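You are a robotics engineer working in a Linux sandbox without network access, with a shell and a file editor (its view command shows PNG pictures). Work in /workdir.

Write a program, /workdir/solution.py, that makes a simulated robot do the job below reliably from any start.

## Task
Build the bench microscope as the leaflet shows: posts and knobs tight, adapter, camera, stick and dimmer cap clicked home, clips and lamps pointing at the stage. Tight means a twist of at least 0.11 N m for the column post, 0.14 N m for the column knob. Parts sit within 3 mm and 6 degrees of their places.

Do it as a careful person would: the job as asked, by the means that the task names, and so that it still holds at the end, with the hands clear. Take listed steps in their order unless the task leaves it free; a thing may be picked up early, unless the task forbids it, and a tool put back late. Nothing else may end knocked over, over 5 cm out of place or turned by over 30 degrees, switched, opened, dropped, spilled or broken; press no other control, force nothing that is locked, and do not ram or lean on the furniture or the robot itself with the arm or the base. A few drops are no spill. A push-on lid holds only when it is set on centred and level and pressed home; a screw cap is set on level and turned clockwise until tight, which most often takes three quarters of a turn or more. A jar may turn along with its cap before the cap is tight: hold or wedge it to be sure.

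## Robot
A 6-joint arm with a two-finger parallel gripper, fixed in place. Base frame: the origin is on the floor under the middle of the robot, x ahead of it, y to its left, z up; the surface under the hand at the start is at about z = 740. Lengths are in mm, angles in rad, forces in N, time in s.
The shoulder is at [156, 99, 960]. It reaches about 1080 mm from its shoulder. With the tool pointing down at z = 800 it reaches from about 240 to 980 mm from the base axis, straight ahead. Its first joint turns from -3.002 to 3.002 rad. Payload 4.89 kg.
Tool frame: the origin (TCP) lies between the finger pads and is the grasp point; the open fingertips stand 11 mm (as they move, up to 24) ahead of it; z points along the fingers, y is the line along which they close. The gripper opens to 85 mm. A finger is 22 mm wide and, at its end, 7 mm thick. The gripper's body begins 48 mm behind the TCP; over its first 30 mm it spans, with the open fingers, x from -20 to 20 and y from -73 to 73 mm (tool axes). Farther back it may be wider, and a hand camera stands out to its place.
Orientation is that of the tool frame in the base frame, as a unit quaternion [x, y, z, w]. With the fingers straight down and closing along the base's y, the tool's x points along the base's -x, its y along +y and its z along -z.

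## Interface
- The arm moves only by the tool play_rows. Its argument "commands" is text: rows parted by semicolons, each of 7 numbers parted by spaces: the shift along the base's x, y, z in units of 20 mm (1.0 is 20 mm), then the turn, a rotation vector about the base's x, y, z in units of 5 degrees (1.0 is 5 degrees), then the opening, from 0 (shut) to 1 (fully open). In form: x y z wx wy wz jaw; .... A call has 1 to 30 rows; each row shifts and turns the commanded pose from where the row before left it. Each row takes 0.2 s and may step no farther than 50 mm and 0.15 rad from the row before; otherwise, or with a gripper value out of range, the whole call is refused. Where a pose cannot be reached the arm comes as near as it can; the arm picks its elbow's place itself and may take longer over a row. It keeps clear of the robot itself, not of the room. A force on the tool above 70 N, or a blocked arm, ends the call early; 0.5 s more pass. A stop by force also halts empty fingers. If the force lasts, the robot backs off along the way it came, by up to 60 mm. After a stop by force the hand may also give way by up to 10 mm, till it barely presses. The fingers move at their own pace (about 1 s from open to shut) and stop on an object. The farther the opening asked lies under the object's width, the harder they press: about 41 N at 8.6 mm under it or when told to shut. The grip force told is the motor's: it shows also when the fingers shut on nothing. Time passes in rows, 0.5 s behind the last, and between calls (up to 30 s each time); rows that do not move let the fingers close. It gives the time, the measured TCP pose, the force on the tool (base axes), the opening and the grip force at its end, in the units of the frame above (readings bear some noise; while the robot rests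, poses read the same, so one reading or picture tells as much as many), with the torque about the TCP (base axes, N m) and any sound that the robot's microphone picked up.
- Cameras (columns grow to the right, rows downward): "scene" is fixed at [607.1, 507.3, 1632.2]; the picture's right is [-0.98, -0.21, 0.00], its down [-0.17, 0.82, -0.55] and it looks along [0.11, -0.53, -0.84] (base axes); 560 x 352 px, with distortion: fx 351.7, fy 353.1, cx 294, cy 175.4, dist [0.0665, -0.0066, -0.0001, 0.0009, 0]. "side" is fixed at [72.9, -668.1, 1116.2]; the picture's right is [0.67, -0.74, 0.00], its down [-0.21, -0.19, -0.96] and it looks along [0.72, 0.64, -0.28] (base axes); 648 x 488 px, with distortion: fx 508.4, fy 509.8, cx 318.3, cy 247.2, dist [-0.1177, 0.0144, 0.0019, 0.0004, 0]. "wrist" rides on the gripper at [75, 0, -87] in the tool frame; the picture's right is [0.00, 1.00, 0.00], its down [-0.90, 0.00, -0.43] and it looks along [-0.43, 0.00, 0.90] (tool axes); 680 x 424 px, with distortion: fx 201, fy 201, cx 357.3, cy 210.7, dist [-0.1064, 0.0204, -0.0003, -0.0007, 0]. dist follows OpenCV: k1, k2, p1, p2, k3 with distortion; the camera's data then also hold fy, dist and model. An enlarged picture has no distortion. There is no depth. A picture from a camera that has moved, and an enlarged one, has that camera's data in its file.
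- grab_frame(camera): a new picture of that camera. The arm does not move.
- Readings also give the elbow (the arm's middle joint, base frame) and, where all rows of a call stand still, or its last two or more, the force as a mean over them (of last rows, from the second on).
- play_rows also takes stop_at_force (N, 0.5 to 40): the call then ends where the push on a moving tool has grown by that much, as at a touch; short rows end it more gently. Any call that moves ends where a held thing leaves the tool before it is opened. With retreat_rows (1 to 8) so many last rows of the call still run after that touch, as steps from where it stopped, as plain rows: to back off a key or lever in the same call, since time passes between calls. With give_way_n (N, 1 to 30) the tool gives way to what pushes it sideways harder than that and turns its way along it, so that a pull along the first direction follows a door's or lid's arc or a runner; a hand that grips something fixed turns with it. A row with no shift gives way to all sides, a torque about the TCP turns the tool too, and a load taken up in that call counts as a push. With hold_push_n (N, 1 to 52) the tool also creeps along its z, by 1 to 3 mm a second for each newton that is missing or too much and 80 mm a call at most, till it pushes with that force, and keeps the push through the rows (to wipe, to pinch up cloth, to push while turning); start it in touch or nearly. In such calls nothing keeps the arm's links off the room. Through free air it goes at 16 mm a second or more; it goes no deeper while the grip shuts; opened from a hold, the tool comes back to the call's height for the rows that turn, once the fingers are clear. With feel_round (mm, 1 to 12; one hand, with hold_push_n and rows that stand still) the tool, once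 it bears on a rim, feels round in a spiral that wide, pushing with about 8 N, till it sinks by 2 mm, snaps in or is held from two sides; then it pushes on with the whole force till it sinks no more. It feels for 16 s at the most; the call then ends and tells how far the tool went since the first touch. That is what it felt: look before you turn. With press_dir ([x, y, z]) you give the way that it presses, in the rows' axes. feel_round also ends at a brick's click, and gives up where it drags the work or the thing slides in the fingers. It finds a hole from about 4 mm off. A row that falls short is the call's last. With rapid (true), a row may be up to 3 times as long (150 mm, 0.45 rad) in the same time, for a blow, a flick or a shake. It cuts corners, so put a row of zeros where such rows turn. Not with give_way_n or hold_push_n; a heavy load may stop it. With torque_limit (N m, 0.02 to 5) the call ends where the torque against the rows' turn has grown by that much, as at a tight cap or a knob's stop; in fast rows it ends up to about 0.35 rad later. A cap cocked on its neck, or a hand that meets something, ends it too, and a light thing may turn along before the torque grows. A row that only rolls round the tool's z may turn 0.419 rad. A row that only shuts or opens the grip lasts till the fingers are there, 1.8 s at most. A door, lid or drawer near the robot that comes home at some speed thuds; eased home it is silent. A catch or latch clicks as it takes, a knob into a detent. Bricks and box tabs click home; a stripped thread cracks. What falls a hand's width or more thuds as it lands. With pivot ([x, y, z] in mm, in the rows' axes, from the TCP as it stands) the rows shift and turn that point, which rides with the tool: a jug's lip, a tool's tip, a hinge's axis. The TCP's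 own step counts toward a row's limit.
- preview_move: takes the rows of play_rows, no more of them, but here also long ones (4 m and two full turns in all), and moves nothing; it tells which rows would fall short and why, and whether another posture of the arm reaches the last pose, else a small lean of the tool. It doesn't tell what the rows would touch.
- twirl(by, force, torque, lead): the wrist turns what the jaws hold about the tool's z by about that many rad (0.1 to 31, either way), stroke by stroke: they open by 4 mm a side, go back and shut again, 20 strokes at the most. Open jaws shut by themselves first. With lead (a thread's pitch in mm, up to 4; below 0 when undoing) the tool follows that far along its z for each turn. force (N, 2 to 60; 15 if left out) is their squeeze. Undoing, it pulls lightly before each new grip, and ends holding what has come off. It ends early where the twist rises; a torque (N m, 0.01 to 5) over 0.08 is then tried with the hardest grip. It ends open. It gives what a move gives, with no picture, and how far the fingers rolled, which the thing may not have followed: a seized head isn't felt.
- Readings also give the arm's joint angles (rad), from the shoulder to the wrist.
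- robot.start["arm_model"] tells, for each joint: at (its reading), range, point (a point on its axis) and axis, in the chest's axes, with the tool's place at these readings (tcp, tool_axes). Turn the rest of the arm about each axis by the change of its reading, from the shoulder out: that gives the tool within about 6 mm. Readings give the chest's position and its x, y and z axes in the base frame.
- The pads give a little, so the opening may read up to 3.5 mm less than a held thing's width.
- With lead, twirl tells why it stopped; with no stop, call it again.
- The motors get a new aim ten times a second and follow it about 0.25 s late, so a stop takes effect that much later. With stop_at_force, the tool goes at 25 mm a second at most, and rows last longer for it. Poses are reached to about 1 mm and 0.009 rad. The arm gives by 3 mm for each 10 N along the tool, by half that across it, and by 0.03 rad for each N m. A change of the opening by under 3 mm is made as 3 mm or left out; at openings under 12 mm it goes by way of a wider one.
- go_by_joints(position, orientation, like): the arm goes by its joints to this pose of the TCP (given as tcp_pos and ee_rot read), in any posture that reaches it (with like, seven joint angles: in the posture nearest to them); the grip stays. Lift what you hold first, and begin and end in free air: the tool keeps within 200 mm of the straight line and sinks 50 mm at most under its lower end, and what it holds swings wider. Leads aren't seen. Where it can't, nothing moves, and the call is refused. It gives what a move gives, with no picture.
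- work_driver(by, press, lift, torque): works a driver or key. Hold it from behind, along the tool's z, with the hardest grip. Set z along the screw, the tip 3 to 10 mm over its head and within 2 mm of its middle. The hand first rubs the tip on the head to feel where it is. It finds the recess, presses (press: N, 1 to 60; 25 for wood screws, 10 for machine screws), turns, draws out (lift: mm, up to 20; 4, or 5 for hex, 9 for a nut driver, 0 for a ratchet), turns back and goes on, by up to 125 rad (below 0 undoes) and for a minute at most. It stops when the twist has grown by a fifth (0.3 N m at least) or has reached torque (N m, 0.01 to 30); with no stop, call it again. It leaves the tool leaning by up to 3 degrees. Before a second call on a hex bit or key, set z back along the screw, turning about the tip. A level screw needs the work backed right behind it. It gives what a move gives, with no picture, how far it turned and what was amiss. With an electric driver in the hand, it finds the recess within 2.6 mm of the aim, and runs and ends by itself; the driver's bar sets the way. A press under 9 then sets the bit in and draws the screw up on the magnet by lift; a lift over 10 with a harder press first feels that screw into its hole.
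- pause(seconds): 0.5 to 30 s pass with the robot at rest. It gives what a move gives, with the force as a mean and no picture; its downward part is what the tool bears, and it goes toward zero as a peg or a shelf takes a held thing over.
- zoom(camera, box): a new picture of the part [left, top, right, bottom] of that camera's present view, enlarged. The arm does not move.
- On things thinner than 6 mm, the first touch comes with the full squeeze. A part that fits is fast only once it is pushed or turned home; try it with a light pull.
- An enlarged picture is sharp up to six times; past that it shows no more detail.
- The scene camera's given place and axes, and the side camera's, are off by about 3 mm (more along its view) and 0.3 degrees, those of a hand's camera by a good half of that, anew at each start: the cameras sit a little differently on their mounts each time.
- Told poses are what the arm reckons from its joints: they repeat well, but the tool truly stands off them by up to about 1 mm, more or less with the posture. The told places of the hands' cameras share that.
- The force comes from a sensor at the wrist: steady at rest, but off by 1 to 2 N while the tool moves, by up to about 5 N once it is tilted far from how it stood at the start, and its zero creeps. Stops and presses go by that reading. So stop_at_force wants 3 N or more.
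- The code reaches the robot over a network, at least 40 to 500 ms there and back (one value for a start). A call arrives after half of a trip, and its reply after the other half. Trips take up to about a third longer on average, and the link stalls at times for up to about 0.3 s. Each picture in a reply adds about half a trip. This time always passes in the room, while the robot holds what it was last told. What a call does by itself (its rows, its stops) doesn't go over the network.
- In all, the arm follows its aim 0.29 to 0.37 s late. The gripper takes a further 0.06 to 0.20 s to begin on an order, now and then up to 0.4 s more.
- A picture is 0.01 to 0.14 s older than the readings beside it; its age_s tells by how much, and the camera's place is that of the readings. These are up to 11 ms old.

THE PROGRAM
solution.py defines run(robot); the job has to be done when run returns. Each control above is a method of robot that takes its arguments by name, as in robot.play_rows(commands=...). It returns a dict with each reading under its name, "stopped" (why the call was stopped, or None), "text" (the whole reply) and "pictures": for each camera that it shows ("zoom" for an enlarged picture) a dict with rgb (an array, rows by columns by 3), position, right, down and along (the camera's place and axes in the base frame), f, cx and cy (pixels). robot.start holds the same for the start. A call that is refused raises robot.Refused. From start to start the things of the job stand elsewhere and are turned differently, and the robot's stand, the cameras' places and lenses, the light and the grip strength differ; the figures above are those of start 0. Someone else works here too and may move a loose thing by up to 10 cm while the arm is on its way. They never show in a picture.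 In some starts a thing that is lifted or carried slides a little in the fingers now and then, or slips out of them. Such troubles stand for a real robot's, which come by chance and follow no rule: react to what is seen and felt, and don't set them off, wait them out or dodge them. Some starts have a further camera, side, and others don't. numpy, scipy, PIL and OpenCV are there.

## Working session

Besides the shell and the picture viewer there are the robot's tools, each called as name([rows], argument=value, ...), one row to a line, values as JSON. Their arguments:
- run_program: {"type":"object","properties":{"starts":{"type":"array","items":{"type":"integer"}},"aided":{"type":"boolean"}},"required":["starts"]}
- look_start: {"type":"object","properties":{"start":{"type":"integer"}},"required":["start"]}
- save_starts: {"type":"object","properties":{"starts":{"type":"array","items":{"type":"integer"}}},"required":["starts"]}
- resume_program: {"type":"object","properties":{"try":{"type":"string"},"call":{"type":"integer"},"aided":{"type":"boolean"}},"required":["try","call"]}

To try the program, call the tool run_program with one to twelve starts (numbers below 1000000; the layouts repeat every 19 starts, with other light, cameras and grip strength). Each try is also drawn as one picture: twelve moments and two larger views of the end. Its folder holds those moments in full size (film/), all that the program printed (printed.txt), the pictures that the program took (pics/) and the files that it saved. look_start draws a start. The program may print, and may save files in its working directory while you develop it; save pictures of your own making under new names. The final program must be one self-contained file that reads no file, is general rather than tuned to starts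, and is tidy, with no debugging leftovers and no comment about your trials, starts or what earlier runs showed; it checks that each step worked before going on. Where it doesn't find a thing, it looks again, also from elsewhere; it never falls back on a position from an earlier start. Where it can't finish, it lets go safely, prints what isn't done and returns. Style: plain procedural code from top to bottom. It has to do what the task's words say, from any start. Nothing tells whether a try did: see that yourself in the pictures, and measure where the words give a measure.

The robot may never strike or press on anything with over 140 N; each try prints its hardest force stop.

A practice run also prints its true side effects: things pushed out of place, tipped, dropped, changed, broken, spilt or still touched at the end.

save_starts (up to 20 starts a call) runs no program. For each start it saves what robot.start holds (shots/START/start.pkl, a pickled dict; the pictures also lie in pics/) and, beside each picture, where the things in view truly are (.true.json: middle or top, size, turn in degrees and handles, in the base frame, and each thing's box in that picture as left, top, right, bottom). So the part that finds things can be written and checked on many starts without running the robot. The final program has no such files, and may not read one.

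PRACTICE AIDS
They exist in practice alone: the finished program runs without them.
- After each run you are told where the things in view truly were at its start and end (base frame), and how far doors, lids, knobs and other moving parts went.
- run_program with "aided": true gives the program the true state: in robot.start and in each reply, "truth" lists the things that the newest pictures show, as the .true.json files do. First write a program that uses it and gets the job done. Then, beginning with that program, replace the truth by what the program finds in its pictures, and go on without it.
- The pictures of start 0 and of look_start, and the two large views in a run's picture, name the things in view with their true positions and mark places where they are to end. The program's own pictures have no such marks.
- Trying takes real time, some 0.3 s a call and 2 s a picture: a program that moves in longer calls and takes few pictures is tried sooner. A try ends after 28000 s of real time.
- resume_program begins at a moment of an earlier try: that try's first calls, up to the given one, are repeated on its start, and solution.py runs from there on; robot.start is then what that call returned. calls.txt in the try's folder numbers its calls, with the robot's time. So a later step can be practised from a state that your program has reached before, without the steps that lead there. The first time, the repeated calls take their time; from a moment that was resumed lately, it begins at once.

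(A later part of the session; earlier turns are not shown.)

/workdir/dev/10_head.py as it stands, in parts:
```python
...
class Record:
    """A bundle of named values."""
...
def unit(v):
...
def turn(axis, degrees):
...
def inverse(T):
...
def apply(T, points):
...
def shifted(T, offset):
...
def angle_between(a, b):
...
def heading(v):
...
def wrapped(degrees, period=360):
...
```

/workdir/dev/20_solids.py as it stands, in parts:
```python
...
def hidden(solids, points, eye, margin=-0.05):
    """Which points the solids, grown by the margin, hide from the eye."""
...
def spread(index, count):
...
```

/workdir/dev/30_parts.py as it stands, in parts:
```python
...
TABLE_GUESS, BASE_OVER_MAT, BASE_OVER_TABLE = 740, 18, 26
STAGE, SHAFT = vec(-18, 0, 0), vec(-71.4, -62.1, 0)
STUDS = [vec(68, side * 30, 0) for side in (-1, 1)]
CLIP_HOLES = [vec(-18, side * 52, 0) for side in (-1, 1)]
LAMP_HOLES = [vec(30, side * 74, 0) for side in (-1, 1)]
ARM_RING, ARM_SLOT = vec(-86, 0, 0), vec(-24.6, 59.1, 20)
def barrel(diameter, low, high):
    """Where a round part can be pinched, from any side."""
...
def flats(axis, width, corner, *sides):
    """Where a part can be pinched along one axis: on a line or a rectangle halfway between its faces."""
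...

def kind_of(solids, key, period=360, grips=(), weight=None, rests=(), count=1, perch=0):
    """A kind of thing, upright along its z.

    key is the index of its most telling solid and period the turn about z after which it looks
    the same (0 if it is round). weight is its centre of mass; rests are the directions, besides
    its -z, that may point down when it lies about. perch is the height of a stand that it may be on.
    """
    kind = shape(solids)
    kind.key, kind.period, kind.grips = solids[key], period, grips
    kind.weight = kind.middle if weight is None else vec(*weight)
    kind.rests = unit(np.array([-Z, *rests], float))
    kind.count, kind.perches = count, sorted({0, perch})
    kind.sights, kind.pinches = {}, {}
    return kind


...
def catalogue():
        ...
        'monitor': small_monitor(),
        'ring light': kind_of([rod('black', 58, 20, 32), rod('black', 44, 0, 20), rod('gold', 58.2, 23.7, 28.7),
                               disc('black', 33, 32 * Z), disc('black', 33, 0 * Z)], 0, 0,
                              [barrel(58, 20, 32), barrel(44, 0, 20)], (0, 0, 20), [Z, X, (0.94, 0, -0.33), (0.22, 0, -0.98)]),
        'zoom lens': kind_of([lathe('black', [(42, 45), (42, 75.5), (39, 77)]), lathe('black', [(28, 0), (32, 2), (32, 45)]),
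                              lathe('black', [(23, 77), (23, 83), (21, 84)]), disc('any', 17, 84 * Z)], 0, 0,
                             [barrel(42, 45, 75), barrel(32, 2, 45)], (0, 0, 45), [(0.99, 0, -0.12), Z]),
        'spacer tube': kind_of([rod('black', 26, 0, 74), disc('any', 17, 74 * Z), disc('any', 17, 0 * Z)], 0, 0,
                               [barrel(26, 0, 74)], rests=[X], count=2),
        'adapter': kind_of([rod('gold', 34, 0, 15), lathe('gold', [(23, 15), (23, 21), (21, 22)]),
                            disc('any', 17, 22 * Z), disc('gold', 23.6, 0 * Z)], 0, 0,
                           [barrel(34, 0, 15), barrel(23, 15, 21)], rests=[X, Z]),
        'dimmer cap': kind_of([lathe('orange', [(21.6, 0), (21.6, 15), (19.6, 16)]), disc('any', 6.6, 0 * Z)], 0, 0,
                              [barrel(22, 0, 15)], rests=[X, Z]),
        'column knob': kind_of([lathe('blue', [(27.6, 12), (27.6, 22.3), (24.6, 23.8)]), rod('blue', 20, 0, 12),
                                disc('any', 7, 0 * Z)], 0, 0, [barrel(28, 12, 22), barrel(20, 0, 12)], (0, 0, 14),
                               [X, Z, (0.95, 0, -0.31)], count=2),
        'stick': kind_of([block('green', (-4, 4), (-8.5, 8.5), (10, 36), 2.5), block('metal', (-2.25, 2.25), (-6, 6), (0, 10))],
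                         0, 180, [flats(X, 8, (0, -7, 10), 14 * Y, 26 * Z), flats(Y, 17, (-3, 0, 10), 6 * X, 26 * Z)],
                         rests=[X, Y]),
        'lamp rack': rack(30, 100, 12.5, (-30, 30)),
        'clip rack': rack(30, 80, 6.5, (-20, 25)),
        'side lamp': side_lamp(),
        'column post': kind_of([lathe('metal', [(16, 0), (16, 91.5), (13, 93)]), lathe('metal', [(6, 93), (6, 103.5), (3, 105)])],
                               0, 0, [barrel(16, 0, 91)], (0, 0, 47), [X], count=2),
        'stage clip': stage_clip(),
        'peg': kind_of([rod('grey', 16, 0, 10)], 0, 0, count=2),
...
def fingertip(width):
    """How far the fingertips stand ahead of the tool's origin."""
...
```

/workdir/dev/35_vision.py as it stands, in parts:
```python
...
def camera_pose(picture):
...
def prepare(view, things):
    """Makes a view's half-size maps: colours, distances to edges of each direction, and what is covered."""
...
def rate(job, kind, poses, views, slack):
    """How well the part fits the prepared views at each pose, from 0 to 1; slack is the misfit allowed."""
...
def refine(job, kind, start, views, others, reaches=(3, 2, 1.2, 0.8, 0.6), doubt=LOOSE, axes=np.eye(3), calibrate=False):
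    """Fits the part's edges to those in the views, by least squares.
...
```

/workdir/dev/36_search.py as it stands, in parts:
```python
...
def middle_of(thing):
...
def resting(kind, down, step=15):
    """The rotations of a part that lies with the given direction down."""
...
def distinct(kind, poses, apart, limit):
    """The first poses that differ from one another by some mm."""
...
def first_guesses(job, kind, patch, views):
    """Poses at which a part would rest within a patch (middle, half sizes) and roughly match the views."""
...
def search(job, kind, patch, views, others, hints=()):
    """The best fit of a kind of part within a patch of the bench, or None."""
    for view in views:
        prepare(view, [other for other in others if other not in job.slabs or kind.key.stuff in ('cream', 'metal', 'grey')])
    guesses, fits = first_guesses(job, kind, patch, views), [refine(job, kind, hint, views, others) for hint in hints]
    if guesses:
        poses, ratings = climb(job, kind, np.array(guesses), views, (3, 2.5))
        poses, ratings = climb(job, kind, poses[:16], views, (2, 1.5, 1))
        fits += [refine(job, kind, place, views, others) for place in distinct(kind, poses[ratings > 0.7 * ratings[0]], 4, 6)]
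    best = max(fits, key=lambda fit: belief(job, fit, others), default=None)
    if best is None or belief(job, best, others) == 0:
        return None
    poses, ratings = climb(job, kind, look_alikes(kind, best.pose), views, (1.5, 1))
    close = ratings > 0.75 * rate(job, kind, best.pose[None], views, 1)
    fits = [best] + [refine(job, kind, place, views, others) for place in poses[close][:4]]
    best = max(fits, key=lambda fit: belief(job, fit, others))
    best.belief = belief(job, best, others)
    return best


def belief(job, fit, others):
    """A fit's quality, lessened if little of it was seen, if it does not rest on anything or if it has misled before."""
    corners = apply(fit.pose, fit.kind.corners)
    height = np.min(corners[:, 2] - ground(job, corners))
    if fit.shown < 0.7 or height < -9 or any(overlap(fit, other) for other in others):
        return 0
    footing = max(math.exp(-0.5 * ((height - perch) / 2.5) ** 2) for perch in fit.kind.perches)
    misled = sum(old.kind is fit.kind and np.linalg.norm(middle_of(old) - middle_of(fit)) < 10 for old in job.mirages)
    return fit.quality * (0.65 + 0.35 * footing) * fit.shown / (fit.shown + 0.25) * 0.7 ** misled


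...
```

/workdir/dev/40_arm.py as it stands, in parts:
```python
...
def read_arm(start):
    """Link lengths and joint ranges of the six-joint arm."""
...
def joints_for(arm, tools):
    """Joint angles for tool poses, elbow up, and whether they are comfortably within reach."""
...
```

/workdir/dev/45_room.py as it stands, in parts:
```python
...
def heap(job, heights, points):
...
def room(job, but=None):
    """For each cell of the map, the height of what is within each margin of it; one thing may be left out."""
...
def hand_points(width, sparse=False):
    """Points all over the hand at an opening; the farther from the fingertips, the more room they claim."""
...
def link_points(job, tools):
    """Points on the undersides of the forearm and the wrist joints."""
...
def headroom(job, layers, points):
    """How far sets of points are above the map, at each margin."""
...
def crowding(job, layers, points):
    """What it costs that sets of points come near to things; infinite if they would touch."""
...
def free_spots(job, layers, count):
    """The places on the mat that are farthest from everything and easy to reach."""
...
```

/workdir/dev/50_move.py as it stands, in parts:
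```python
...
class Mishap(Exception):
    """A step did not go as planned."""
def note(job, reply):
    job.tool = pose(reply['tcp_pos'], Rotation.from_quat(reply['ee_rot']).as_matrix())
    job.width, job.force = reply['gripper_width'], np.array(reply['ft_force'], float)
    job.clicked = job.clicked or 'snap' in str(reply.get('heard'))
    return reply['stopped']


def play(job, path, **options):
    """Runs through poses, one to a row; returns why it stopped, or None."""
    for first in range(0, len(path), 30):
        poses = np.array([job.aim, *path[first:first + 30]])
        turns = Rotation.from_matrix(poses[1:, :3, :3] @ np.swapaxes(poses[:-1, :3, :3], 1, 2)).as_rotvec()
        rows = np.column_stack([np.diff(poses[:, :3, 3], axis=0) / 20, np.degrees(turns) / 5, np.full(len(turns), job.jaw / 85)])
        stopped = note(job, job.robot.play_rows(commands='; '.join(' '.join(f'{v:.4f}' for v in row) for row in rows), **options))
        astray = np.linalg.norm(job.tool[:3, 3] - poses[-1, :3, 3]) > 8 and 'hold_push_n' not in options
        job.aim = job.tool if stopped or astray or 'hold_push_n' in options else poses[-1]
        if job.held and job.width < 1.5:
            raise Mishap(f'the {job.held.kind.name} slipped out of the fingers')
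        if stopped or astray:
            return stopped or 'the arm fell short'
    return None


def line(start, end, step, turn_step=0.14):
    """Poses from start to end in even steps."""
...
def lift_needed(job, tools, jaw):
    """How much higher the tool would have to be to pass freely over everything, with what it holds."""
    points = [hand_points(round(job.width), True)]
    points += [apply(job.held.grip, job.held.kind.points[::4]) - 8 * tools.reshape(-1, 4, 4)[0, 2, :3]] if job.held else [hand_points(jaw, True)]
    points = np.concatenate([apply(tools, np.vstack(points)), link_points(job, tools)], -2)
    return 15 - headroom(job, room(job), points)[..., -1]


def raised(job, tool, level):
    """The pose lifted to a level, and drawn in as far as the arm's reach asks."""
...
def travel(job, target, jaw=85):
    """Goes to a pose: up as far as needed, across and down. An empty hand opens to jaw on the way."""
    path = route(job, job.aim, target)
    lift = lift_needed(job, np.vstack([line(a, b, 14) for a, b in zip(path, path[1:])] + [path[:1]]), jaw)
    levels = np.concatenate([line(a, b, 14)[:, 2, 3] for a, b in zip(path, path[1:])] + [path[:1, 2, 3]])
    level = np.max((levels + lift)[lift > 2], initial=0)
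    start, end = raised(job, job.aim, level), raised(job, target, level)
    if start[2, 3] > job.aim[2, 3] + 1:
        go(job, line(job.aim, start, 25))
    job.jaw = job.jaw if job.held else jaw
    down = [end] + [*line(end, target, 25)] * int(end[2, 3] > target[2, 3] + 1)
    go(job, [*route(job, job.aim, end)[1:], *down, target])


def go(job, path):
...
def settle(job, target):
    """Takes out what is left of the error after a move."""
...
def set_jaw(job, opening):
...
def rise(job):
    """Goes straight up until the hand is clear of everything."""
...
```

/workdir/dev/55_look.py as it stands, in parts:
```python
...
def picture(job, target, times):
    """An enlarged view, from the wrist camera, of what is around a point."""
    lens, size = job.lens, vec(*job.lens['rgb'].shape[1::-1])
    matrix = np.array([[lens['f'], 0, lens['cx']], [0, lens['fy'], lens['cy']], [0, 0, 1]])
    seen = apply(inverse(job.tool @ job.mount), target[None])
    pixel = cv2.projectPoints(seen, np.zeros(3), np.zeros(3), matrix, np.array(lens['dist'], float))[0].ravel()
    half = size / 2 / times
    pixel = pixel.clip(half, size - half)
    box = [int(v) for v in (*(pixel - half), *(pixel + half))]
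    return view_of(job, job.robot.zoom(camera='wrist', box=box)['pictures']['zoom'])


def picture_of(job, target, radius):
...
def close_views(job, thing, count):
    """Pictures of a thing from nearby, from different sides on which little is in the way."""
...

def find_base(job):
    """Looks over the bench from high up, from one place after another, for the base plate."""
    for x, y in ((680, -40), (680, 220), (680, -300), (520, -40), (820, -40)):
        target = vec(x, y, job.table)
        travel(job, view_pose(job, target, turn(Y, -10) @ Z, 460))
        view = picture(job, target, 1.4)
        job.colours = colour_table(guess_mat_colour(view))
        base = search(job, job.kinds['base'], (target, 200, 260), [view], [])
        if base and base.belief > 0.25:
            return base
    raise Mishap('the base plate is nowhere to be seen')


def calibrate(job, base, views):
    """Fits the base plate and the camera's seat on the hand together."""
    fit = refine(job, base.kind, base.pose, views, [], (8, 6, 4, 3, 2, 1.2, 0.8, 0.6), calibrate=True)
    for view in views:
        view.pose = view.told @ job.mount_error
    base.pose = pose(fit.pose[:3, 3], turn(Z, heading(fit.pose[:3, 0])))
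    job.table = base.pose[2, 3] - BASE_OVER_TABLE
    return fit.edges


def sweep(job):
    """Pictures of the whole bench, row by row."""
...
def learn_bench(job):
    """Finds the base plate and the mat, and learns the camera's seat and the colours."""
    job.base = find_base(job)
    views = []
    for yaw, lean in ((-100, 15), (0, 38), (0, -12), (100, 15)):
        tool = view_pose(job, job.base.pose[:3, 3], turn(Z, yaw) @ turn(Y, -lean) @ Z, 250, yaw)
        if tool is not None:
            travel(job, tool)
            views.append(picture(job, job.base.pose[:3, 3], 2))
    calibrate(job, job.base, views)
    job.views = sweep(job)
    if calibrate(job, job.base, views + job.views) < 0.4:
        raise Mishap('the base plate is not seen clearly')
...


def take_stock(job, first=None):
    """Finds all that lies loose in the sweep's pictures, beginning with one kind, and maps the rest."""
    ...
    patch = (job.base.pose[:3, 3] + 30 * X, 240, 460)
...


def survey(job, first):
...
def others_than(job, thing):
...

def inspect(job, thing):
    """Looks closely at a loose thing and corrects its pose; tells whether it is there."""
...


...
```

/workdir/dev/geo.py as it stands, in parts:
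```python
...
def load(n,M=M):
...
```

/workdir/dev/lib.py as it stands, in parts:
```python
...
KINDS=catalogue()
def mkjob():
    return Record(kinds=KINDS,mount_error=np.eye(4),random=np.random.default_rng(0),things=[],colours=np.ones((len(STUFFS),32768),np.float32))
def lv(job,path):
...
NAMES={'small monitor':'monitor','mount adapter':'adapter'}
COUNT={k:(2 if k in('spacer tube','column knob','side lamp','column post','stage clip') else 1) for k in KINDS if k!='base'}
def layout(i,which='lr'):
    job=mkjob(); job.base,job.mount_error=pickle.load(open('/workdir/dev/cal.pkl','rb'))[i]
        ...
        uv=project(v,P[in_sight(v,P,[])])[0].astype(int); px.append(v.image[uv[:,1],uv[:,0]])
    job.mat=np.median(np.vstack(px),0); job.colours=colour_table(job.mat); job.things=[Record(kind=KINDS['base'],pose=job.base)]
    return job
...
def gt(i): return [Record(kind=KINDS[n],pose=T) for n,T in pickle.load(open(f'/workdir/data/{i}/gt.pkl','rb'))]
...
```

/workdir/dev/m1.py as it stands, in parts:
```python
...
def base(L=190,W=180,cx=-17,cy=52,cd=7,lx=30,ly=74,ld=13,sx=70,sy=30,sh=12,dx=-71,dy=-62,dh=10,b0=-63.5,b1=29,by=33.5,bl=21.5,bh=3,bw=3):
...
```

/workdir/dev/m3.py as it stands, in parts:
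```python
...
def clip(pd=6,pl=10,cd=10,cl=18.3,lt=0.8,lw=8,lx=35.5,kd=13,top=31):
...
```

```bash
cd /workdir/dev
cat > 60_grasp.py <<'E'
# ---------------------------------------------------------------- planning grasps

def holds_of(kind):
    """Each way in which the hand can stand to one of the part's grips; lean 0 is from straight above."""
    holds = []
    for grip in kind.grips:
        for side, closing in enumerate(grip.axes):
            for lean in range(0, 360, 15):
                along = turn(closing, lean) @ -Z
                holds.append(Record(grip=grip, lean=lean, key=(id(grip), lean, side if kind.period else 0),
                                    pose=pose(grip.touch.mean(0), np.stack([np.cross(closing, along), closing, along], 1))))
    return holds


def pad_gap(x, z):
    """How far points are outside the outline of a finger whose tip is at z = 0."""
    return np.maximum(np.maximum(np.abs(x) - 11, z), 0.7 * (np.abs(x) - 8 + z))


def pinches(kind, hold):
    """Offsets of the hand within a hold at which the pads bear on the part, and how poor each grip is."""
    if hold.key not in kind.pinches:
        back, width = inverse(hold.pose), hold.grip.width
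        touch, body = apply(back, hold.grip.touch[::1 + 2 * (len(hold.grip.touch) > 300)]), apply(back, kind.points)
        reach, first, last = touch[:, 0].max() + 9, touch[:, 2].min(), touch[:, 2].max()
        xs = np.arange(-9, 10) * max(1.25, reach / 9)
        zs = np.arange(first + 3, min(last + 14, first + 60), max(1.25, (last - first) / 30))
        x, z = (values.reshape(-1, 1) for values in np.meshgrid(xs, zs))
        depth = -pad_gap(touch[:, 0] - x, touch[:, 2] - z)
        bears = (depth > 1) & (z - touch[:, 2] < 36)
        share = bears / np.maximum(bears.sum(1, keepdims=True), 1)
        centre = share @ touch
        extent = np.sqrt(np.maximum(share @ np.sum(touch ** 2, 1) - np.sum(centre ** 2, 1), 0))
        proud = body[np.abs(body[:, 1]) > width / 2 + 0.7]
        proud = spread(proud, min(len(proud), 400))
        gap = np.min(pad_gap(proud[:, 0] - x, proud[:, 2] - z), axis=1, initial=20)
        to_palm = np.min(np.where(np.abs(body[::6, 0] - x) < 22, body[::6, 2] - z + fingertip(width) + 47, 99), axis=1)
        cost = (6 / (extent + 1) + 3 / (np.maximum(depth.max(1), 0) + 1) + 2 / np.maximum(gap, 1)
                + np.linalg.norm(apply(back, kind.weight) - centre, axis=1) / 50
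                + np.abs(centre[:, 0] - x[:, 0]) / 12 + np.maximum(z[:, 0] - centre[:, 2] - 15, 0) / 6)
        good = (bears.sum(1) >= 4) & (gap > 1) & (to_palm > 6)
        kind.pinches[hold.key] = np.hstack([x, 0 * x, z - fingertip(width)])[good], cost[good]
    return kind.pinches[hold.key]


def awkwardness(job, tools):
    """What it costs to have the tool at these poses; infinite where it leans too far or is out of reach."""
    tilt, slant = angle_between(tools[..., :3, 2], -Z), np.degrees(np.arcsin(np.abs(tools[..., 2, 1]).clip(0, 1)))
    cost = np.full(tilt.shape, np.inf)
    likely = (tilt < 62) & (slant < 33) & (tools[..., 2, :3] @ vec(96, 0, -83) > 0)
    if likely.any():
        joints, reached = joints_for(job.arm, tools[likely])
        reached &= joints_for(job.arm, shifted(tools[likely], 70 * Z))[1]
        cost[likely] = np.where(reached, (tilt[likely] / 45) ** 2 + (slant[likely] / 18) ** 2 + 0.12 * np.abs(joints[:, 5]), np.inf)
    for failed in job.failures:
        cost += 2.5 * ((np.linalg.norm(tools[..., :3, 3] - failed[:3, 3], axis=-1) < 35)
                       & (np.sum(tools[..., :3, :3] * failed[:3, :3], (-1, -2)) > 2.85))
    return cost


def fit_hand(job, layers, kind, place, grasp, width, twirls=False):
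    """The cost and the opening at which the hand can come down round a part, or leave it; else None."""
    tools = place @ grasp @ pose(rotation=turn(Z, np.arange(0, 360, 30 if twirls else 360)))
    if not joints_for(job.arm, tools[0])[1] or headroom(job, layers, link_points(job, tools[0]))[-1] < 0:
        return None
    for gap, penalty in ((5, 0), (3, 0.7), (9, 0.5), (18, 1))[:1 if twirls else 4]:
        opening = min(round(width + 2 * gap), 85)
        cost = crowding(job, layers, apply(tools, np.vstack([hand_points(opening), hand_points(round(width))]))).max()
        if cost < np.inf and not hidden(kind.solids, apply(grasp, hand_points(opening)), apply(inverse(place), 1e6 * Z), 1).any():
            return cost + penalty, opening
    return None


def plan_move(job, thing, targets, costs, step=None, upright_only=False):
    """The best grasp with which to take a part to one of the targets, or None."""
    kind, place, layers = thing.kind, levelled(thing), room(job, thing)
    holds = [hold for hold in holds_of(kind) if hold.lean == 0 or not upright_only]
    poses = np.array([hold.pose for hold in holds])
    picking = awkwardness(job, place @ poses)
    usable = np.flatnonzero(picking < np.inf)
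    if step and (step.twist or step.clicks):
        picking += [3 * (hold.lean > 0) for hold in holds]
    totals = picking[usable] + awkwardness(job, targets[:, None] @ poses[usable]) + costs[:, None]
    best, known, patience = None, {}, 900
    for t, k in zip(*np.unravel_index(np.argsort(totals, axis=None), totals.shape)):
        if totals[t, k] + 2 >= (best.cost if best else np.inf) or patience <= 0:
            break
        hold = holds[usable[k]]
        offsets, cost = pinches(kind, hold)
        grasps, twirls = hold.pose @ pose(offsets), bool(step and step.twist and hold.lean == 0)
        cost = np.where(twirls & (np.abs(offsets[:, 0]) > 0.1), np.inf, cost + totals[t, k])
        for end in (place, targets[t]):
            key = (hold.key, (np.round(end @ hold.pose, 2) + 0.0).tobytes())
            if np.isfinite(cost).any():
                if key not in known:
                    known[key] = crowding(job, layers, apply(end @ grasps, hand_points(round(hold.grip.width + 6), True)))
                    patience -= 1
                cost = cost + known[key]
        for i in np.argsort(cost)[:8]:
            if cost[i] >= (best.cost if best else np.inf):
                break
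            patience -= 0.5
            taking = fit_hand(job, layers, kind, place, grasps[i], hold.grip.width)
            leaving = taking and fit_hand(job, layers, kind, targets[t], grasps[i], hold.grip.width, twirls)
            if leaving:
                total = totals[t, k] + pinches(kind, hold)[1][i] + taking[0] + leaving[0]
                if best is None or total < best.cost:
                    patience = min(patience, 150)
                    best = Record(cost=total, place=place, target=targets[t], grasp=grasps[i], hold=hold,
                                  opening=taking[1], release=leaving[1])
                break
    return best


def levelled(thing):
    """The part's pose; a round one is turned about its axis until its y is level."""
    axis = thing.pose[:3, 2]
    if thing.kind.period:
        return thing.pose
    level = unit(np.cross(axis, Z)) if abs(axis[2]) < 0.995 else unit(np.cross(axis, X))
    return pose(thing.pose[:3, 3], np.stack([np.cross(level, axis), level, axis], 1))


def goal_poses(step, goal):
    """The poses at which a part may go into its place, and their costs; one that swivels can be turned later."""
    kind = step.kind
    yaws = np.arange(0, 360, 15 if step.swivels else kind.period or 15)
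    poses = goal @ pose(rotation=turn(Z, yaws))
    if kind.reversible:
        poses, yaws = np.vstack([poses, poses @ pose(2 * kind.middle, turn(X, 180))]), np.tile(yaws, 2)
    return poses, 3.0 * step.swivels * (yaws > 0)


def waiting_poses(job, thing):
    """Poses on free spots of the mat at which a part can wait to be taken anew, and their costs."""
    kind, rotations = thing.kind, []
    foot = kind.corners[kind.corners[:, 2] < 0.1]
    if np.ptp(foot[:, :2], axis=0).min() > 0.32 * kind.weight[2]:
        rotations.append(turn(Z, np.arange(0, 360, 15)))
    for down in [down for down in kind.rests if abs(down[2]) < 0.5][:2]:
        spins = turn(Z, np.arange(0, 360, 360 if kind.period else 15))
        rotations.append((resting(kind, down, 45)[:, None] @ spins).reshape(-1, 3, 3))
    rotations = np.vstack(rotations)
    places = -(rotations @ kind.weight) * (1, 1, 0) - np.outer((kind.corners @ rotations[:, 2].T).min(0), Z)
    costs = angle_between(rotations[:, :, 2], Z) / 30 + 0.3 * rotations[:, 0, 2]
    spots = free_spots(job, room(job, thing), 2)
    return np.vstack([pose(places + spot, rotations) for spot in spots]), np.concatenate([costs, costs + 0.5])


E
cat > 70_work.py <<'E'
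# ---------------------------------------------------------------- the leaflet

def leaflet(kinds):
    """The steps in order. Each part goes at a place on another, which it first meets at the height of the mouth."""
    steps = []

    def add(name, on, at, mouth, yaw=0, twist=0, clicks=False, swivels=False):
        steps.append(Record(kind=kinds[name], on=kinds[on], at=at, mouth=mouth, yaw=yaw, twist=twist, clicks=clicks,
                            swivels=swivels, part=None, fast=False, done=False))

    add('dimmer cap', 'base', SHAFT, 10, clicks=True)
    add('stage plate', 'base', STAGE, 2)
    for at in CLIP_HOLES:
        add('stage clip', 'base', at - 10 * Z, 10, heading(STAGE - at), swivels=True)
    for at in STUDS:
        add('column post', 'base', at, 12, twist=0.16)
    for at in STUDS:
        add('spacer tube', 'base', at, 93)
    for at in LAMP_HOLES:
        add('side lamp', 'base', at - 11 * Z, 11, heading(STAGE - at), swivels=True)
    add('lens arm', 'base', sum(STUDS) / 2 + 74 * Z, 19)
    for at in STUDS:
        add('column knob', 'lens arm', at[1] * Y + 20 * Z, 11, twist=0.2)
    add('ring light', 'lens arm', ARM_RING, 20)
    add('zoom lens', 'ring light', -13 * Z, 45)
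    add('adapter', 'zoom lens', 77 * Z, 7, clicks=True)
    add('camera', 'adapter', 15 * Z, 7, clicks=True)
    add('monitor', 'lens arm', ARM_SLOT, 14)
    add('stick', 'camera', 36 * Z, 6.5, clicks=True)
    return steps


def support_of(job, step):
    return next(thing for thing in job.things if thing.kind is step.on)


def goal_of(job, step):
    support = support_of(job, step)
    bearing = heading((support if support.kind.period else job.base).pose[:3, 0])
    return pose(apply(support.pose, step.at), turn(Z, bearing + step.yaw))


def misfit(job, step, place):
    """How far a pose is from the step's goal: sideways and upward in mm, in tilt and in turn in degrees."""
    off = inverse(goal_of(job, step)) @ place
    if step.kind.reversible and off[2, 2] < 0:
        off = off @ pose(2 * step.kind.middle, turn(X, 180))
    yaw = wrapped(heading(off[:3, 0]), step.kind.period) if step.kind.period else 0
    return np.linalg.norm(off[:2, 3]), off[2, 3], angle_between(off[:3, 2], Z), yaw


def engaged(job, step, place):
    """Whether a part at this pose has entered its place."""
    aside, up, tilt, yaw = misfit(job, step, place)
    return aside < 3 and -3 < up < max(step.mouth - 2, 1.5) and tilt < 9 and (step.swivels or abs(yaw) < 9)


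def at_home(job, step, place, slack):
    aside, up, tilt, yaw = misfit(job, step, place)
    return math.hypot(aside, up) < 3 * slack and max(tilt, abs(yaw)) < 6 * slack


# ---------------------------------------------------------------- handling parts

def pick(job, thing, plan):
    """Takes hold of a part, after a last look that it is still there."""
    tool = plan.place @ plan.grasp
    travel(job, raised(job, tool, tool[2, 3] + max(40, lift_needed(job, tool, 85))))
    view = picture_of(job, middle_of(thing), 1.2 * thing.kind.radius)
    seen = refine(job, thing.kind, plan.place, [view], others_than(job, thing), (2, 1.5, 1, 0.7), vec(0.8, 0.8, 0.2, 0.5, 0.5, 1))
    if seen.shown > 0.3 and seen.quality < 0.5 * thing.belief:
        raise Mishap(f'the {thing.kind.name} is no longer where it was')
    tool = seen.pose @ plan.grasp
    job.failures.append(tool)
    job.jaw = plan.opening
    settle(job, shifted(tool, (job.aim[2, 3] - tool[2, 3]) * Z))
    set_jaw(job, plan.opening)
    if lower(job, tool, (12, 4.5), (0, 2)) > 2:
        raise Mishap(f'something is in the way of the fingers at the {thing.kind.name}')
    error = apply(inverse(job.tool), tool[:3, 3]) * (1, 0, 1)
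    set_jaw(job, 0)
    if not -4 < job.width - plan.hold.grip.width < 2:
        set_jaw(job, plan.opening)
        raise Mishap(f'the fingers did not close on the {thing.kind.name}')
    job.failures.pop()
    job.things.remove(thing)
    job.held, thing.grip, thing.downs = thing, shifted(inverse(plan.grasp), error), [-job.tool[2, :3]]


def lower(job, tool, *stages):
    """Goes straight down until it touches; each stage is a height over the pose and the mm per row till there."""
    for height, pace in stages:
        drop = job.aim[2, 3] - tool[2, 3] - height
        if drop > 0.3 and play(job, line(job.aim, shifted(job.aim, -drop * Z), pace), stop_at_force=4.5):
            break
    return job.tool[2, 3] - tool[2, 3]


def check_grip(job):
    """Looks how the part sits in the fingers, as it may have slid or swung; tells whether it has."""
    thing, axes = job.held, job.tool[:3, :3]
    kind, place = thing.kind, job.tool @ thing.grip
    view = picture_of(job, apply(place, kind.middle), kind.radius + 12)
    fit = refine(job, kind, place, [view], [], (1.5, 1.2, 0.8, 0.6), vec(0.4, 0.2, 0.4, 0.3, 1, 0.3), axes)
    slides = np.vstack([np.outer(np.arange(0, 40, 1.5), unit(down * (1, 0, 1))) for down in thing.downs + [-axes[2]]])
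    swings = pose(12 * Z, turn(Y, np.arange(-30, 31, 2.5))) @ pose(-12 * Z)
    trials = (job.tool @ swings[:, None] @ pose(slides) @ thing.grip).reshape(-1, 4, 4)
    prepare(view, [])
    trials = distinct(kind, trials[np.argsort(-rate(job, kind, trials, [view], 1.2))[:60]], 2.5, 4)
    slipped = max((refine(job, kind, trial, [view], [], (2, 1.2, 0.8, 0.6), vec(1, 0.3, 1.5, 0.4, 3, 0.4), axes) for trial in trials),
                  key=lambda other: other.quality * min(other.shown / 0.3, 1))
    has_slipped = slipped.quality > 1.15 * fit.quality + 0.04
    thing.grip = inverse(job.tool) @ (slipped if has_slipped else fit).pose
    return has_slipped


def hover_over(job, target):
    tool = target @ inverse(job.held.grip)
    travel(job, raised(job, tool, tool[2, 3] + max(20, lift_needed(job, tool, 0))))


def choose_place(job, plan, targets, costs):
    """After a slip: points the plan at a target that the part can reach as it now sits; tells whether there is one."""
    thing, layers = job.held, room(job)
    totals = costs + awkwardness(job, targets @ inverse(thing.grip))
    for t in np.argsort(totals)[:min(np.isfinite(totals).sum(), 60)]:
        leaving = fit_hand(job, layers, thing.kind, targets[t], inverse(thing.grip), job.width + 1)
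        if leaving:
            plan.target, plan.release = targets[t], leaving[1]
            return True
    return False


def carry(job, plan, targets, costs):
    """Lifts the held part and brings it over its target, watching how it sits."""
    go(job, line(job.aim, shifted(job.aim, 16 * Z), 4))
    rise(job)
    for arrived in (False, True, True, True):
        if check_grip(job):
            if not choose_place(job, plan, np.vstack([plan.target[None], targets]), np.r_[-1, costs]):
                raise Mishap(f'the {job.held.kind.name} has slid too far in the fingers')
        elif arrived:
            return
        hover_over(job, plan.target)


def sighted(job, step, target):
    """The target, corrected by a look at what the part goes on, taken as the arm now stands."""
    support, held = support_of(job, step), Record(kind=job.held.kind, pose=job.tool @ job.held.grip)
    view = picture_of(job, apply(support.pose, step.at) + min(step.mouth, 20) * Z, 70 if support is job.base else 35)
    seen = refine(job, support.kind, support.pose, [view], others_than(job, support) + [held], (2, 1.5, 1, 0.7),
                  vec(0.8, 0.8, 0.15, 0.05, 0.05, 0.1))
    return seen.pose @ inverse(support.pose) @ target if seen.edges > 0.3 else target


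def push(job, force, rows=5, **options):
    return play(job, [job.aim] * rows, hold_push_n=force, press_dir=[0, 0, -1], **options)


def sink(job, step, tool):
    """Lets the held part down into its place, feeling for it where it stops short; returns the height left."""
    stages = (step.mouth + 4, 4.5), (max(step.mouth - 5, 4), 1.2), (4, 3), (-1, 1)
    enough = 4.5 if step.twist else 2.5 if step.clicks else 1.2
    left = lower(job, tool, *stages)
    for _ in range(3):
        if left < enough:
            break
        before = left
        push(job, 12, 3, feel_round=5)
        left = lower(job, tool, *stages)
        if left > before - 1:
            break
    return left


def fasten(job, step, left):
    """Presses or screws home a part that is held from above; tells whether it is fast."""
    if step.twist:
        for _ in range(3):
            reply = job.robot.twirl(by=30, torque=step.twist, lead=1)
            note(job, reply)
            job.aim, job.jaw = job.tool, job.width
            if reply['stopped']:
                return 'torque asked for' in reply['stopped']
        return False
    for force in (20, 34, 50):
        if job.clicked if step.clicks else left < 1.2:
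            return True
        height = job.tool[2, 3]
        push(job, force)
        left -= height - job.tool[2, 3]
    return job.clicked or not step.clicks


def release(job, place, opening):
    """Opens the fingers, notes where the part was left and draws back."""
    thing, job.held = job.held, None
    thing.pose = place
    job.things.append(thing)
    if job.jaw < opening:
        set_jaw(job, opening)
    go(job, line(job.aim, shifted(job.aim, 12 * Z), 6))
    rise(job)


def finish(job, step, plan, left):
    """Fastens a part that is in its place, if it is held from above, and lets go of it."""
    place = job.tool @ job.held.grip
    upright = angle_between(job.held.grip[:3, 2], -Z) < 3 and np.linalg.norm(job.held.grip[:2, 3]) < 1.5
    if upright if step.twist else plan.hold.lean == 0:
        step.fast = fasten(job, step, left)
        place = shifted(place, (plan.target[2, 3] - place[2, 3]) * Z * step.fast)
    release(job, place, plan.release)


def install(job, step, plan):
    """Sets the held part, which hovers over its place, into it."""
    for _ in range(3):
        tool = sighted(job, step, plan.target) @ inverse(job.held.grip)
        settle(job, shifted(tool, (job.aim[2, 3] - tool[2, 3]) * Z))
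        job.clicked = False
        left = sink(job, step, tool)
        if left < max(step.mouth - 2.5, 3):
            return finish(job, step, plan, left)
        carry(job, plan, *goal_poses(step, goal_of(job, step)))
    job.failures.append(tool)
    raise Mishap(f'the {step.kind.name} does not go in')


def set_down(job, plan):
    tool = plan.target @ inverse(job.held.grip)
    settle(job, shifted(tool, (job.aim[2, 3] - tool[2, 3]) * Z))
    lower(job, tool, (6, 4.5), (-4, 1.2))
    release(job, job.tool @ job.held.grip, plan.release)


def move(job, step, thing):
    """Takes a loose part into its place or, if no one grasp can do that, to where it is better to take."""
    targets, costs = goal_poses(step, goal_of(job, step))
    plan = plan_move(job, thing, targets, costs, step)
    direct = plan is not None
    if not direct:
        targets, costs = waiting_poses(job, thing)
        plan = plan_move(job, thing, targets, costs)
    if plan is None:
        raise Mishap(f'there is no room to take the {thing.kind.name}')
    pick(job, thing, plan)
    step.fast = not (step.twist or step.clicks)
    under = apply(plan.place, thing.kind.points)
    if thing.kind.name == 'stage plate':
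        job.stands = np.vstack([job.stands, np.minimum(under, (np.inf, np.inf, under[:, 2].min()))])
        job.floor = job.floor.copy()
        heap(job, job.floor, job.stands)
    carry(job, plan, targets, costs)
    install(job, step, plan) if direct else set_down(job, plan)


def adjust(job, step, thing):
    """Takes a part that has entered its place from above, turns it right and brings it home."""
    place, goal = levelled(thing), goal_of(job, step)
    yaw = misfit(job, step, place)[3] * step.swivels
    target = pose((*place[:2, 3], goal[2, 3]), turn(Z, -yaw) @ place[:3, :3])
    plan = plan_move(job, thing, target[None], np.zeros(1), step, upright_only=True)
    if plan is None:
        raise Mishap(f'there is no room to take the {thing.kind.name} from above')
    pick(job, thing, plan)
    job.clicked = False
    if abs(yaw) > 2:
        if abs(joints_for(job.arm, job.aim)[0][5] + math.radians(yaw)) > job.arm.ranges[5, 1]:
            yaw -= math.copysign(360, yaw)
        pivot = pose(apply(job.aim, thing.grip[:3, 3]))
        turns = pose(0.5 * Z, turn(Z, np.linspace(0, -yaw, math.ceil(abs(yaw) / 6) + 1)))
        go(job, pivot @ turns @ inverse(pivot) @ job.aim)
    finish(job, step, plan, sink(job, step, target @ inverse(thing.grip)))


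def let_go(job):
    """After a mishap: sets down what is still held and gets clear."""
    try:
        if job.held and job.width > 1.5:
            rise(job)
            check_grip(job)
            plan = Record(release=min(job.width + 10, 85))
            if not choose_place(job, plan, *waiting_poses(job, job.held)):
                place = job.tool @ job.held.grip
                lowest = apply(place, job.held.kind.corners)[:, 2].min()
                plan.target = shifted(place, free_spots(job, room(job), 1)[0] - (*apply(place, job.held.kind.weight)[:2], lowest))
            hover_over(job, plan.target)
            set_down(job, plan)
    except Mishap:
        if job.held and job.width > 1.5:
            lower(job, shifted(job.aim, -300 * Z), (0, 3))
            set_jaw(job, min(job.width + 10, 85))
    job.stale, job.held = job.stale or job.held is not None, None
    play(job, line(job.aim, raised(job, job.aim, job.aim[2, 3] + max(lift_needed(job, job.aim, round(job.jaw)), 5)), 10))


def complete(job, step):
    """Works at a step until the part is seen to be home; tells whether it is."""
    job.step, job.failures, thing, slack = step, [], None, 0.65
    for _ in range(12):
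        try:
            thing = locate(job, step, thing)
            if thing is None:
                return False
            if step.fast and at_home(job, step, thing.pose, slack):
                yaw = heading(thing.pose[:3, 0]) if thing.kind.period else 0
                thing.pose = pose(goal_of(job, step)[:3, 3], turn(Z, yaw))
                step.part, step.done = thing, True
                return True
            if engaged(job, step, thing.pose) and step.mouth > 5:
                slack = 0.9
                adjust(job, step, thing)
            else:
                move(job, step, thing)
        except Mishap as trouble:
            print(f'{step.kind.name}: {trouble}; trying again')
            let_go(job)
    return False


def begin(robot):
    start, kinds = robot.start, catalogue()
    job = Record(robot=robot, arm=read_arm(start), lens=start['pictures']['wrist'], kinds=kinds, steps=leaflet(kinds), step=None,
                 random=np.random.default_rng(0), mount_error=np.eye(4), table=TABLE_GUESS, slabs=[], things=[], views=[],
                 mirages=[], failures=[], stands=np.zeros((0, 3)), held=None, jaw=85, clicked=False, stale=False, room=None,
                 map_middle=vec(650, 0), floor=np.full((2 * MAP_HALF).astype(int), TABLE_GUESS + 130, np.float32))
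    note(job, start)
    job.aim, job.mount = job.tool, inverse(job.tool) @ camera_pose(job.lens)
    return job


def run(robot):
    job = begin(robot)
    try:
        learn_bench(job)
        take_stock(job)
        for step in job.steps:
            if not complete(job, step):
                break
    except (Mishap, robot.Refused) as trouble:
        print(f'Stopped: {trouble}')
    let_go(job)
    missing = [step.kind.name for step in job.steps if not step.done]
    print('Not done: ' + ', '.join(missing) if missing else 'The microscope is built.')
E
python - <<'E'
s=open('30_parts.py').read()
s=s.replace("count=1, perch=0):","count=1, perch=0, reversible=False):").replace("kind.count, kind.perches = count, sorted({0, perch})","kind.count, kind.perches, kind.reversible = count, sorted({0, perch}), reversible")
s=s.replace("[barrel(26, 0, 74)], rests=[X], count=2),","[barrel(26, 0, 74)], rests=[X], count=2, reversible=True),")
s=s.replace("flats(X, 8, (0, -7, 10), 14 * Y, 26 * Z), flats(Y, 17, (-3, 0, 10), 6 * X, 26 * Z)","flats(X, 8, (0, -6, 15), 12 * Y, 21 * Z), flats(Y, 17, (-2, 0, 15), 4 * X, 21 * Z)")
open('30_parts.py','w').write(s)
s=open('36_search.py').read()
s=s.replace("""    guesses, fits = first_guesses(job, kind, patch, views), [refine(job, kind, hint, views, others) for hint in hints]
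""","""    fits = [refine(job, kind, hint, views, others) for hint in hints]
    guesses = [] if any(belief(job, fit, others) > 0.55 for fit in fits) else first_guesses(job, kind, patch, views)
""")
s=s.replace("""    corners = apply(fit.pose, fit.kind.corners)
    height""","""    if job.step and fit.kind is job.step.kind and engaged(job, job.step, fit.pose):
        return fit.quality * min(fit.shown / 0.5, 1)
    corners = apply(fit.pose, fit.kind.corners)
    height""")
open('36_search.py','w').write(s)
s=open('50_move.py').read()
a=s.index("    points = [hand_points(round(job.width), True)]"); b=s.index("    return 15 - headroom")
s=s[:a]+"""    points = [apply(tools, hand_points(round(job.width), True)), link_points(job, tools)]
    points.append(apply(tools @ job.held.grip, job.held.kind.points[::4]) - 8 * Z if job.held else apply(tools, hand_points(jaw, True)))
    return 15 - headroom(job, room(job), np.concatenate(points, -2))[..., -1]
"""+s[s.index("\n",b)+1:]
s=s.replace("""    lift = lift_needed(job, np.vstack([line(a, b, 14) for a, b in zip(path, path[1:])] + [path[:1]]), jaw)
    levels = np.concatenate([line(a, b, 14)[:, 2, 3] for a, b in zip(path, path[1:])] + [path[:1, 2, 3]])
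    level = np.max((levels + lift)[lift > 2], initial=0)
""","""    path = np.vstack([path[:1]] + [line(a, b, 14, 0.08) for a, b in zip(path, path[1:])])
    lift = lift_needed(job, path, jaw)
    level = np.max((path[:, 2, 3] + lift)[lift > 3], initial=0)
""")
open('50_move.py','w').write(s)
s=open('55_look.py').read()
a=s.index("def inspect(")
s=s[:a]+'''def inspect(job, step, thing):
    """Looks closely at a part and corrects its pose; tells whether it is there."""
    inside = engaged(job, step, thing.pose)
    for count in (2 if inside else 3, 3):
        patch = (apply(thing.pose, thing.kind.key.middle), 25, 25)
        fit = search(job, thing.kind, patch, close_views(job, thing, count), others_than(job, thing), [thing.pose])
        if fit is None or fit.belief < 0.22:
            return False
        moved, thing.pose, thing.belief = np.linalg.norm(middle_of(fit) - middle_of(thing)), fit.pose, fit.belief
        if moved < 12 and fit.belief > 0.38:
            break
    return fit.belief > 0.3


def locate(job, step, wanted):
    """A part for the step, freshly seen; the wanted one if that is still there."""
    for _ in range(4):
        if job.stale:
            survey(job, step.kind)
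        used = [other.part for other in job.steps if other.done]
        loose = [thing for thing in job.things if thing.kind is step.kind and thing not in used]
        if loose:
            thing = max(loose, key=lambda thing: (engaged(job, step, thing.pose), thing is wanted, thing.belief))
            if inspect(job, step, thing):
                return thing
            job.mirages.append(thing)
        job.stale = True
    return None


'''
s=s.replace("""    job.views = sweep(job)
    take_stock(job, first)""","""    job.views, job.stale = sweep(job), False
    take_stock(job, first)""")
open('55_look.py','w').write(s)
E
cat > tail.py <<'E'


# ======== development harness ========
import os, pickle, time, traceback
_LOG = open('log.txt', 'w'); _S = Record(t=0, job=None, n=0, pics=0)
_print = print
def L(*a): _print('%4.0f c%d p%d' % (_S.t, _S.n, _S.pics), *a, file=_LOG, flush=True)
def print(*a): L('PRINT', *a); _print(*a)
def rel(T):
    b = getattr(_S.job, 'base', None); p = T[:3, 3] - (b.pose[:3, 3] if b else 0)
    return '(%.1f %.1f %.1f t%.0f y%.0f)' % (*p, angle_between(T[:3, 2], Z), heading(T[:3, 0]))
class _Proxy:
    def __init__(s, robot): s.robot = robot; s.start = robot.start; s.Refused = robot.Refused; s.f = open('replies.pkl', 'wb'); pickle.dump({k: v for k, v in robot.start.items()}, s.f)
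    def __getattr__(s, name):
        def call(**kw):
            r = getattr(s.robot, name)(**kw); _S.t = r.get('t', _S.t); _S.n += 1; _S.pics += name == 'zoom'
            c = dict(r); c['pictures'] = {k: {a: b for a, b in v.items() if a != 'rgb'} for k, v in r.get('pictures', {}).items()}
            pickle.dump((name, kw, c), s.f); s.f.flush()
            if name != 'zoom' and (r['stopped'] or name == 'twirl' or 'hold_push_n' in kw or r.get('heard')):
                L('   ', name, {k: v for k, v in kw.items() if k not in ('commands', 'press_dir')}, (np.array(r['tcp_pos']) - _S.job.base.pose[:3, 3]).round(1) if hasattr(_S.job, 'base') else r['tcp_pos'], 'F', r['ft_force'], 'w', r['gripper_width'], (r['stopped'] or '')[:90].replace('the force on the tool changed by as much as was asked', 'TOUCH')[:60], [r[k] for k in ('heard', 'fingers rolled', 'the tool went since the first touch') if k in r])
            return r
        return call
def _wrap(name, before=None, after=None):
    f = globals()[name]
    def g(*a, **k):
        x = before(*a, **k) if before else None; t = time.process_time()
        r = f(*a, **k)
        if after: after(r, x, time.process_time() - t, *a, **k)
        return r
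    globals()[name] = g
def _save(job):
    _S.k = getattr(_S, 'k', 0) + 1
    pickle.dump(dict(things=[(t.kind.name, t.pose, getattr(t, 'belief', 0)) for t in job.things], slabs=[t.pose for t in job.slabs], mount=job.mount_error, floor=job.floor.astype(np.float16), pics=_S.pics), open('stock%d.pkl' % _S.k, 'wb'))
_fits = []
_wrap('begin', after=lambda r, *a: setattr(_S, 'job', r))
_wrap('refine', after=lambda r, *a, **k: _fits.append(r) or _fits.__delitem__(slice(0, -8)))
_wrap('find_base', after=lambda r, x, c, job: L('base', r.pose[:3, 3].round(1), '%.2f' % r.belief))
_wrap('calibrate', after=lambda r, x, c, job, *a: L('cal %.2f' % r, job.base.pose[:3, 3].round(1), job.mount_error[:3, 3].round(1)))
_wrap('take_stock', after=lambda r, x, c, job, *a: (_save(job), L('STOCK cpu %.0f' % c, ' '.join('%s:%.2f' % (t.kind.name.split()[-1], t.belief) for t in job.things[1:]), 'MISSING', [n for n, k in list(job.kinds.items())[2:] if sum(t.kind is k for t in job.things) < k.count])))
_wrap('complete', before=lambda job, step: L('== STEP', step.kind.name, 'cpu %.0f' % time.process_time()))
_wrap('inspect', before=lambda job, step, t: t.pose, after=lambda r, x, c, job, step, t: L('inspect', r, '%.2f' % t.belief, rel(t.pose), 'moved %.1f' % np.linalg.norm(middle_of(t) - apply(x, t.kind.middle)), 'misfit %.1f %.1f %.1f %.1f' % misfit(job, step, t.pose) if misfit(job, step, t.pose)[0] < 15 else ''))
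_wrap('plan_move', after=lambda r, x, c, *a, **k: L('plan %.1fs' % c, r and 'cost %.1f w%d lean %d open %d/%d tilt %.0f/%.0f at %s to %s' % (r.cost, r.hold.grip.width, r.hold.lean, r.opening, r.release, angle_between((r.place @ r.grasp)[:3, 2], -Z), angle_between((r.target @ r.grasp)[:3, 2], -Z), r.grasp[:3, 3].round(1), rel(r.target))))
_wrap('pick', after=lambda r, x, c, job, t, plan: L('picked w %.1f last look q%.2f s%.2f' % (job.width, _fits[-1].quality, _fits[-1].shown), (_fits[-1].pose - plan.place)[:3, 3].round(1), 'err', (t.grip - inverse(plan.grasp))[:3, 3].round(1)))
_wrap('check_grip', before=lambda job: job.held.grip, after=lambda r, x, c, job: L('grip', 'SLIP' if r else 'ok', 'w %.1f' % job.width, ' '.join('%.2f' % f.quality for f in _fits[-5:]), (apply(job.held.grip, job.held.kind.middle) - apply(x, job.held.kind.middle)).round(1), np.degrees(Rotation.from_matrix(job.held.grip[:3, :3] @ x[:3, :3].T).as_rotvec()).round(1)))
_wrap('sighted', after=lambda r, x, c, job, step, target: L('sighted e%.2f s%.2f' % (_fits[-1].edges, _fits[-1].shown), (r - target)[:3, 3].round(1)))
_wrap('sink', after=lambda r, x, c, job, step, tool: L('sink left %.1f' % r, 'off', (job.tool - tool)[:2, 3].round(1), 'F', job.force))
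_wrap('fasten', after=lambda r, *a: L('fasten', r))
_run = run
def run(robot):
    try: _run(_Proxy(robot))
    except Exception: L(traceback.format_exc()); _print(traceback.format_exc()[-600:])
    L('END cpu %.0f' % time.process_time())
E
cat > build.sh <<'E'
#!/bin/bash
cd /workdir/dev; cat [0-9][0-9]_*.py > /workdir/solution.py
[ "$1" = dev ] && cat tail.py >> /workdir/solution.py
python -m py_compile /workdir/solution.py && rm -rf /workdir/__pycache__; wc -l /workdir/solution.py
E
chmod +x build.sh; ./build.sh dev
python - <<'E'
s=open('lib.py').read()
s=s.replace("things=[],colours","things=[],slabs=[],mirages=[],failures=[],step=None,steps=[],room=None,held=None,stands=np.zeros((0,3)),arm=read_arm(pickle.load(open('/workdir/shots/0/start.pkl','rb'))),colours")
s=s.replace("COUNT={k:(2 if k in('spacer tube','column knob','side lamp','column post','stage clip') else 1) for k in KINDS if k!='base'}\n","")
s=s.replace("job.things=[Record(kind=KINDS['base'],pose=job.base)]","job.base=Record(kind=KINDS['base'],pose=job.base); job.things=[job.base]; job.slabs=[Record(kind=KINDS['mat'],pose=job.base.pose@pose((15,0,-18))),job.base]; job.table=job.base.pose[2,3]-26; job.map_middle=job.base.pose[:2,3]")
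open('lib.py','w').write(s)
E
cat > t3.py <<'E'
from lib import *
for i in map(int,sys.argv[1:]):
    job=layout(i); t0=time.time(); take_stock(job); line=[]
    for g in gt(i)[1:]:
        if 'rack' in g.kind.name: continue
        c=[t for t in job.things if t.kind is g.kind]
        if not c: line.append(g.kind.name+' none'); continue
        t=min(c,key=lambda t:np.linalg.norm(middle_of(t)-middle_of(g))); d=np.linalg.norm(middle_of(t)-middle_of(g)); a=angle_between(t.pose[:3,2],g.pose[:3,2])
        if g.kind.reversible: a=min(a,180-a)
        if d>5 or a>20: line.append('%s %.0f %.0f b%.2f @%s'%(g.kind.name,d,a,t.belief,(middle_of(g)-job.base.pose[:3,3]).round()))
    print(i,'%.0fs'%(time.time()-t0),'min %.2f'%min(t.belief for t in job.things[1:]),len(job.things),'; '.join(line),flush=True)
    pickle.dump(([(t.kind.name,t.pose) for t in job.things],job.floor),open(f'/tmp/found{i}.pkl','wb'))
E
export OMP_NUM_THREADS=1 OPENBLAS_NUM_THREADS=1; (python t3.py 0 1 2 3 4 5 6 7 8 9 > /tmp/a.txt 2>&1 &  python t3.py 10 11 12 13 14 15 16 17 18 > /tmp/b.txt 2>&1; wait); cat /tmp/a.txt /tmp/b.txt
```

```text
1732 /workdir/solution.py
0 42s min 0.21 24 stage plate 0 180 b0.68 @[-70. 165.  -6.]; stage clip 120 21 b0.60 @[-63. 318. -13.]
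1 39s min 0.37 23 spacer tube 363 0 b0.80 @[-154.  215.   11.]; stage plate 0 180 b0.71 @[-70. 165.  -6.]; stage clip 113 132 b0.53 @[-134.  315.  -10.]
2 40s min 0.32 24 stage plate 0 180 b0.70 @[-70. 165.  -6.]; stage clip 122 86 b0.60 @[-168.  163.  -17.]
3 38s min 0.39 24 stage plate 0 180 b0.68 @[-70. 165.  -6.]
4 41s min 0.29 24 stage plate 0 180 b0.70 @[-70. 165.  -6.]; stage clip 8 39 b0.29 @[-137.  295.  -10.]
5 36s min 0.24 22 stage plate 0 180 b0.67 @[-70. 165.  -6.]; side lamp none; side lamp none; stage clip 118 84 b0.75 @[-134.  243.  -13.]
6 39s min 0.24 24 camera 11 5 b0.31 @[-161. -144.   -5.]; stage plate 1 180 b0.71 @[-70. 165.  -6.]; side lamp 125 2 b0.66 @[ 165. -171.   19.]; column post 44 0 b0.68 @[135. 322.  35.]
7 41s min 0.26 24 stage plate 0 180 b0.71 @[-70. 165.  -6.]; side lamp 57 1 b0.67 @[ 127. -251.   21.]; column post 44 0 b0.67 @[135. 322.  35.]
8 39s min 0.27 24 stage plate 0 180 b0.68 @[-70. 165.  -6.]; stage clip 30 10 b0.46 @[-132.  312.   -9.]; stage clip 106 118 b0.46 @[-83. 252.  -4.]
9 37s min 0.20 24 stage plate 0 180 b0.71 @[-70. 165.  -6.]; side lamp 94 1 b0.60 @[ 170. -185.   19.]; column post 44 0 b0.56 @[135. 278.  35.]; stage clip 69 89 b0.59 @[-131.  331.  -15.]
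10 42s min 0.23 24 stage plate 0 180 b0.67 @[-70. 165.  -6.]; stage clip 120 87 b0.54 @[-166.  258.  -18.]
11 40s min 0.47 23 stage plate 0 180 b0.71 @[-70. 165.  -6.]; side lamp 133 1 b0.65 @[ 162. -216.   19.]
12 39s min 0.30 24 stage plate 0 180 b0.68 @[-70. 165.  -6.]; stage clip 83 96 b0.54 @[-80. 310.   2.]
13 38s min 0.29 23 stage plate 0 180 b0.67 @[-70. 165.  -6.]; stage clip 545 153 b0.29 @[-61. 355. -10.]; stage clip 562 2 b0.29 @[-169.  323.  -19.]
14 40s min 0.26 24 stage plate 0 180 b0.68 @[-70. 165.  -6.]
15 38s min 0.22 24 stage plate 0 180 b0.67 @[-70. 165.  -6.]
16 40s min 0.21 24 stage plate 0 180 b0.73 @[-70. 165.  -6.]; side lamp 88 2 b0.61 @[ 127. -310.   21.]; column post 44 0 b0.56 @[135. 278.  35.]; stage clip 12 67 b0.36 @[-137.  282.   -7.]
17 39s min 0.35 24 stage plate 0 180 b0.67 @[-70. 165.  -6.]; stage clip 49 89 b0.49 @[-81. 310.   1.]
18 38s min 0.28 24 dimmer cap 2 172 b0.58 @[-151. -278.  -17.]; stage plate 0 180 b0.69 @[-70. 165.  -6.]; stage clip 74 77 b0.28 @[-95. 354. -15.]; stage clip 11 102 b0.28 @[-136.  293.  -12.]
```

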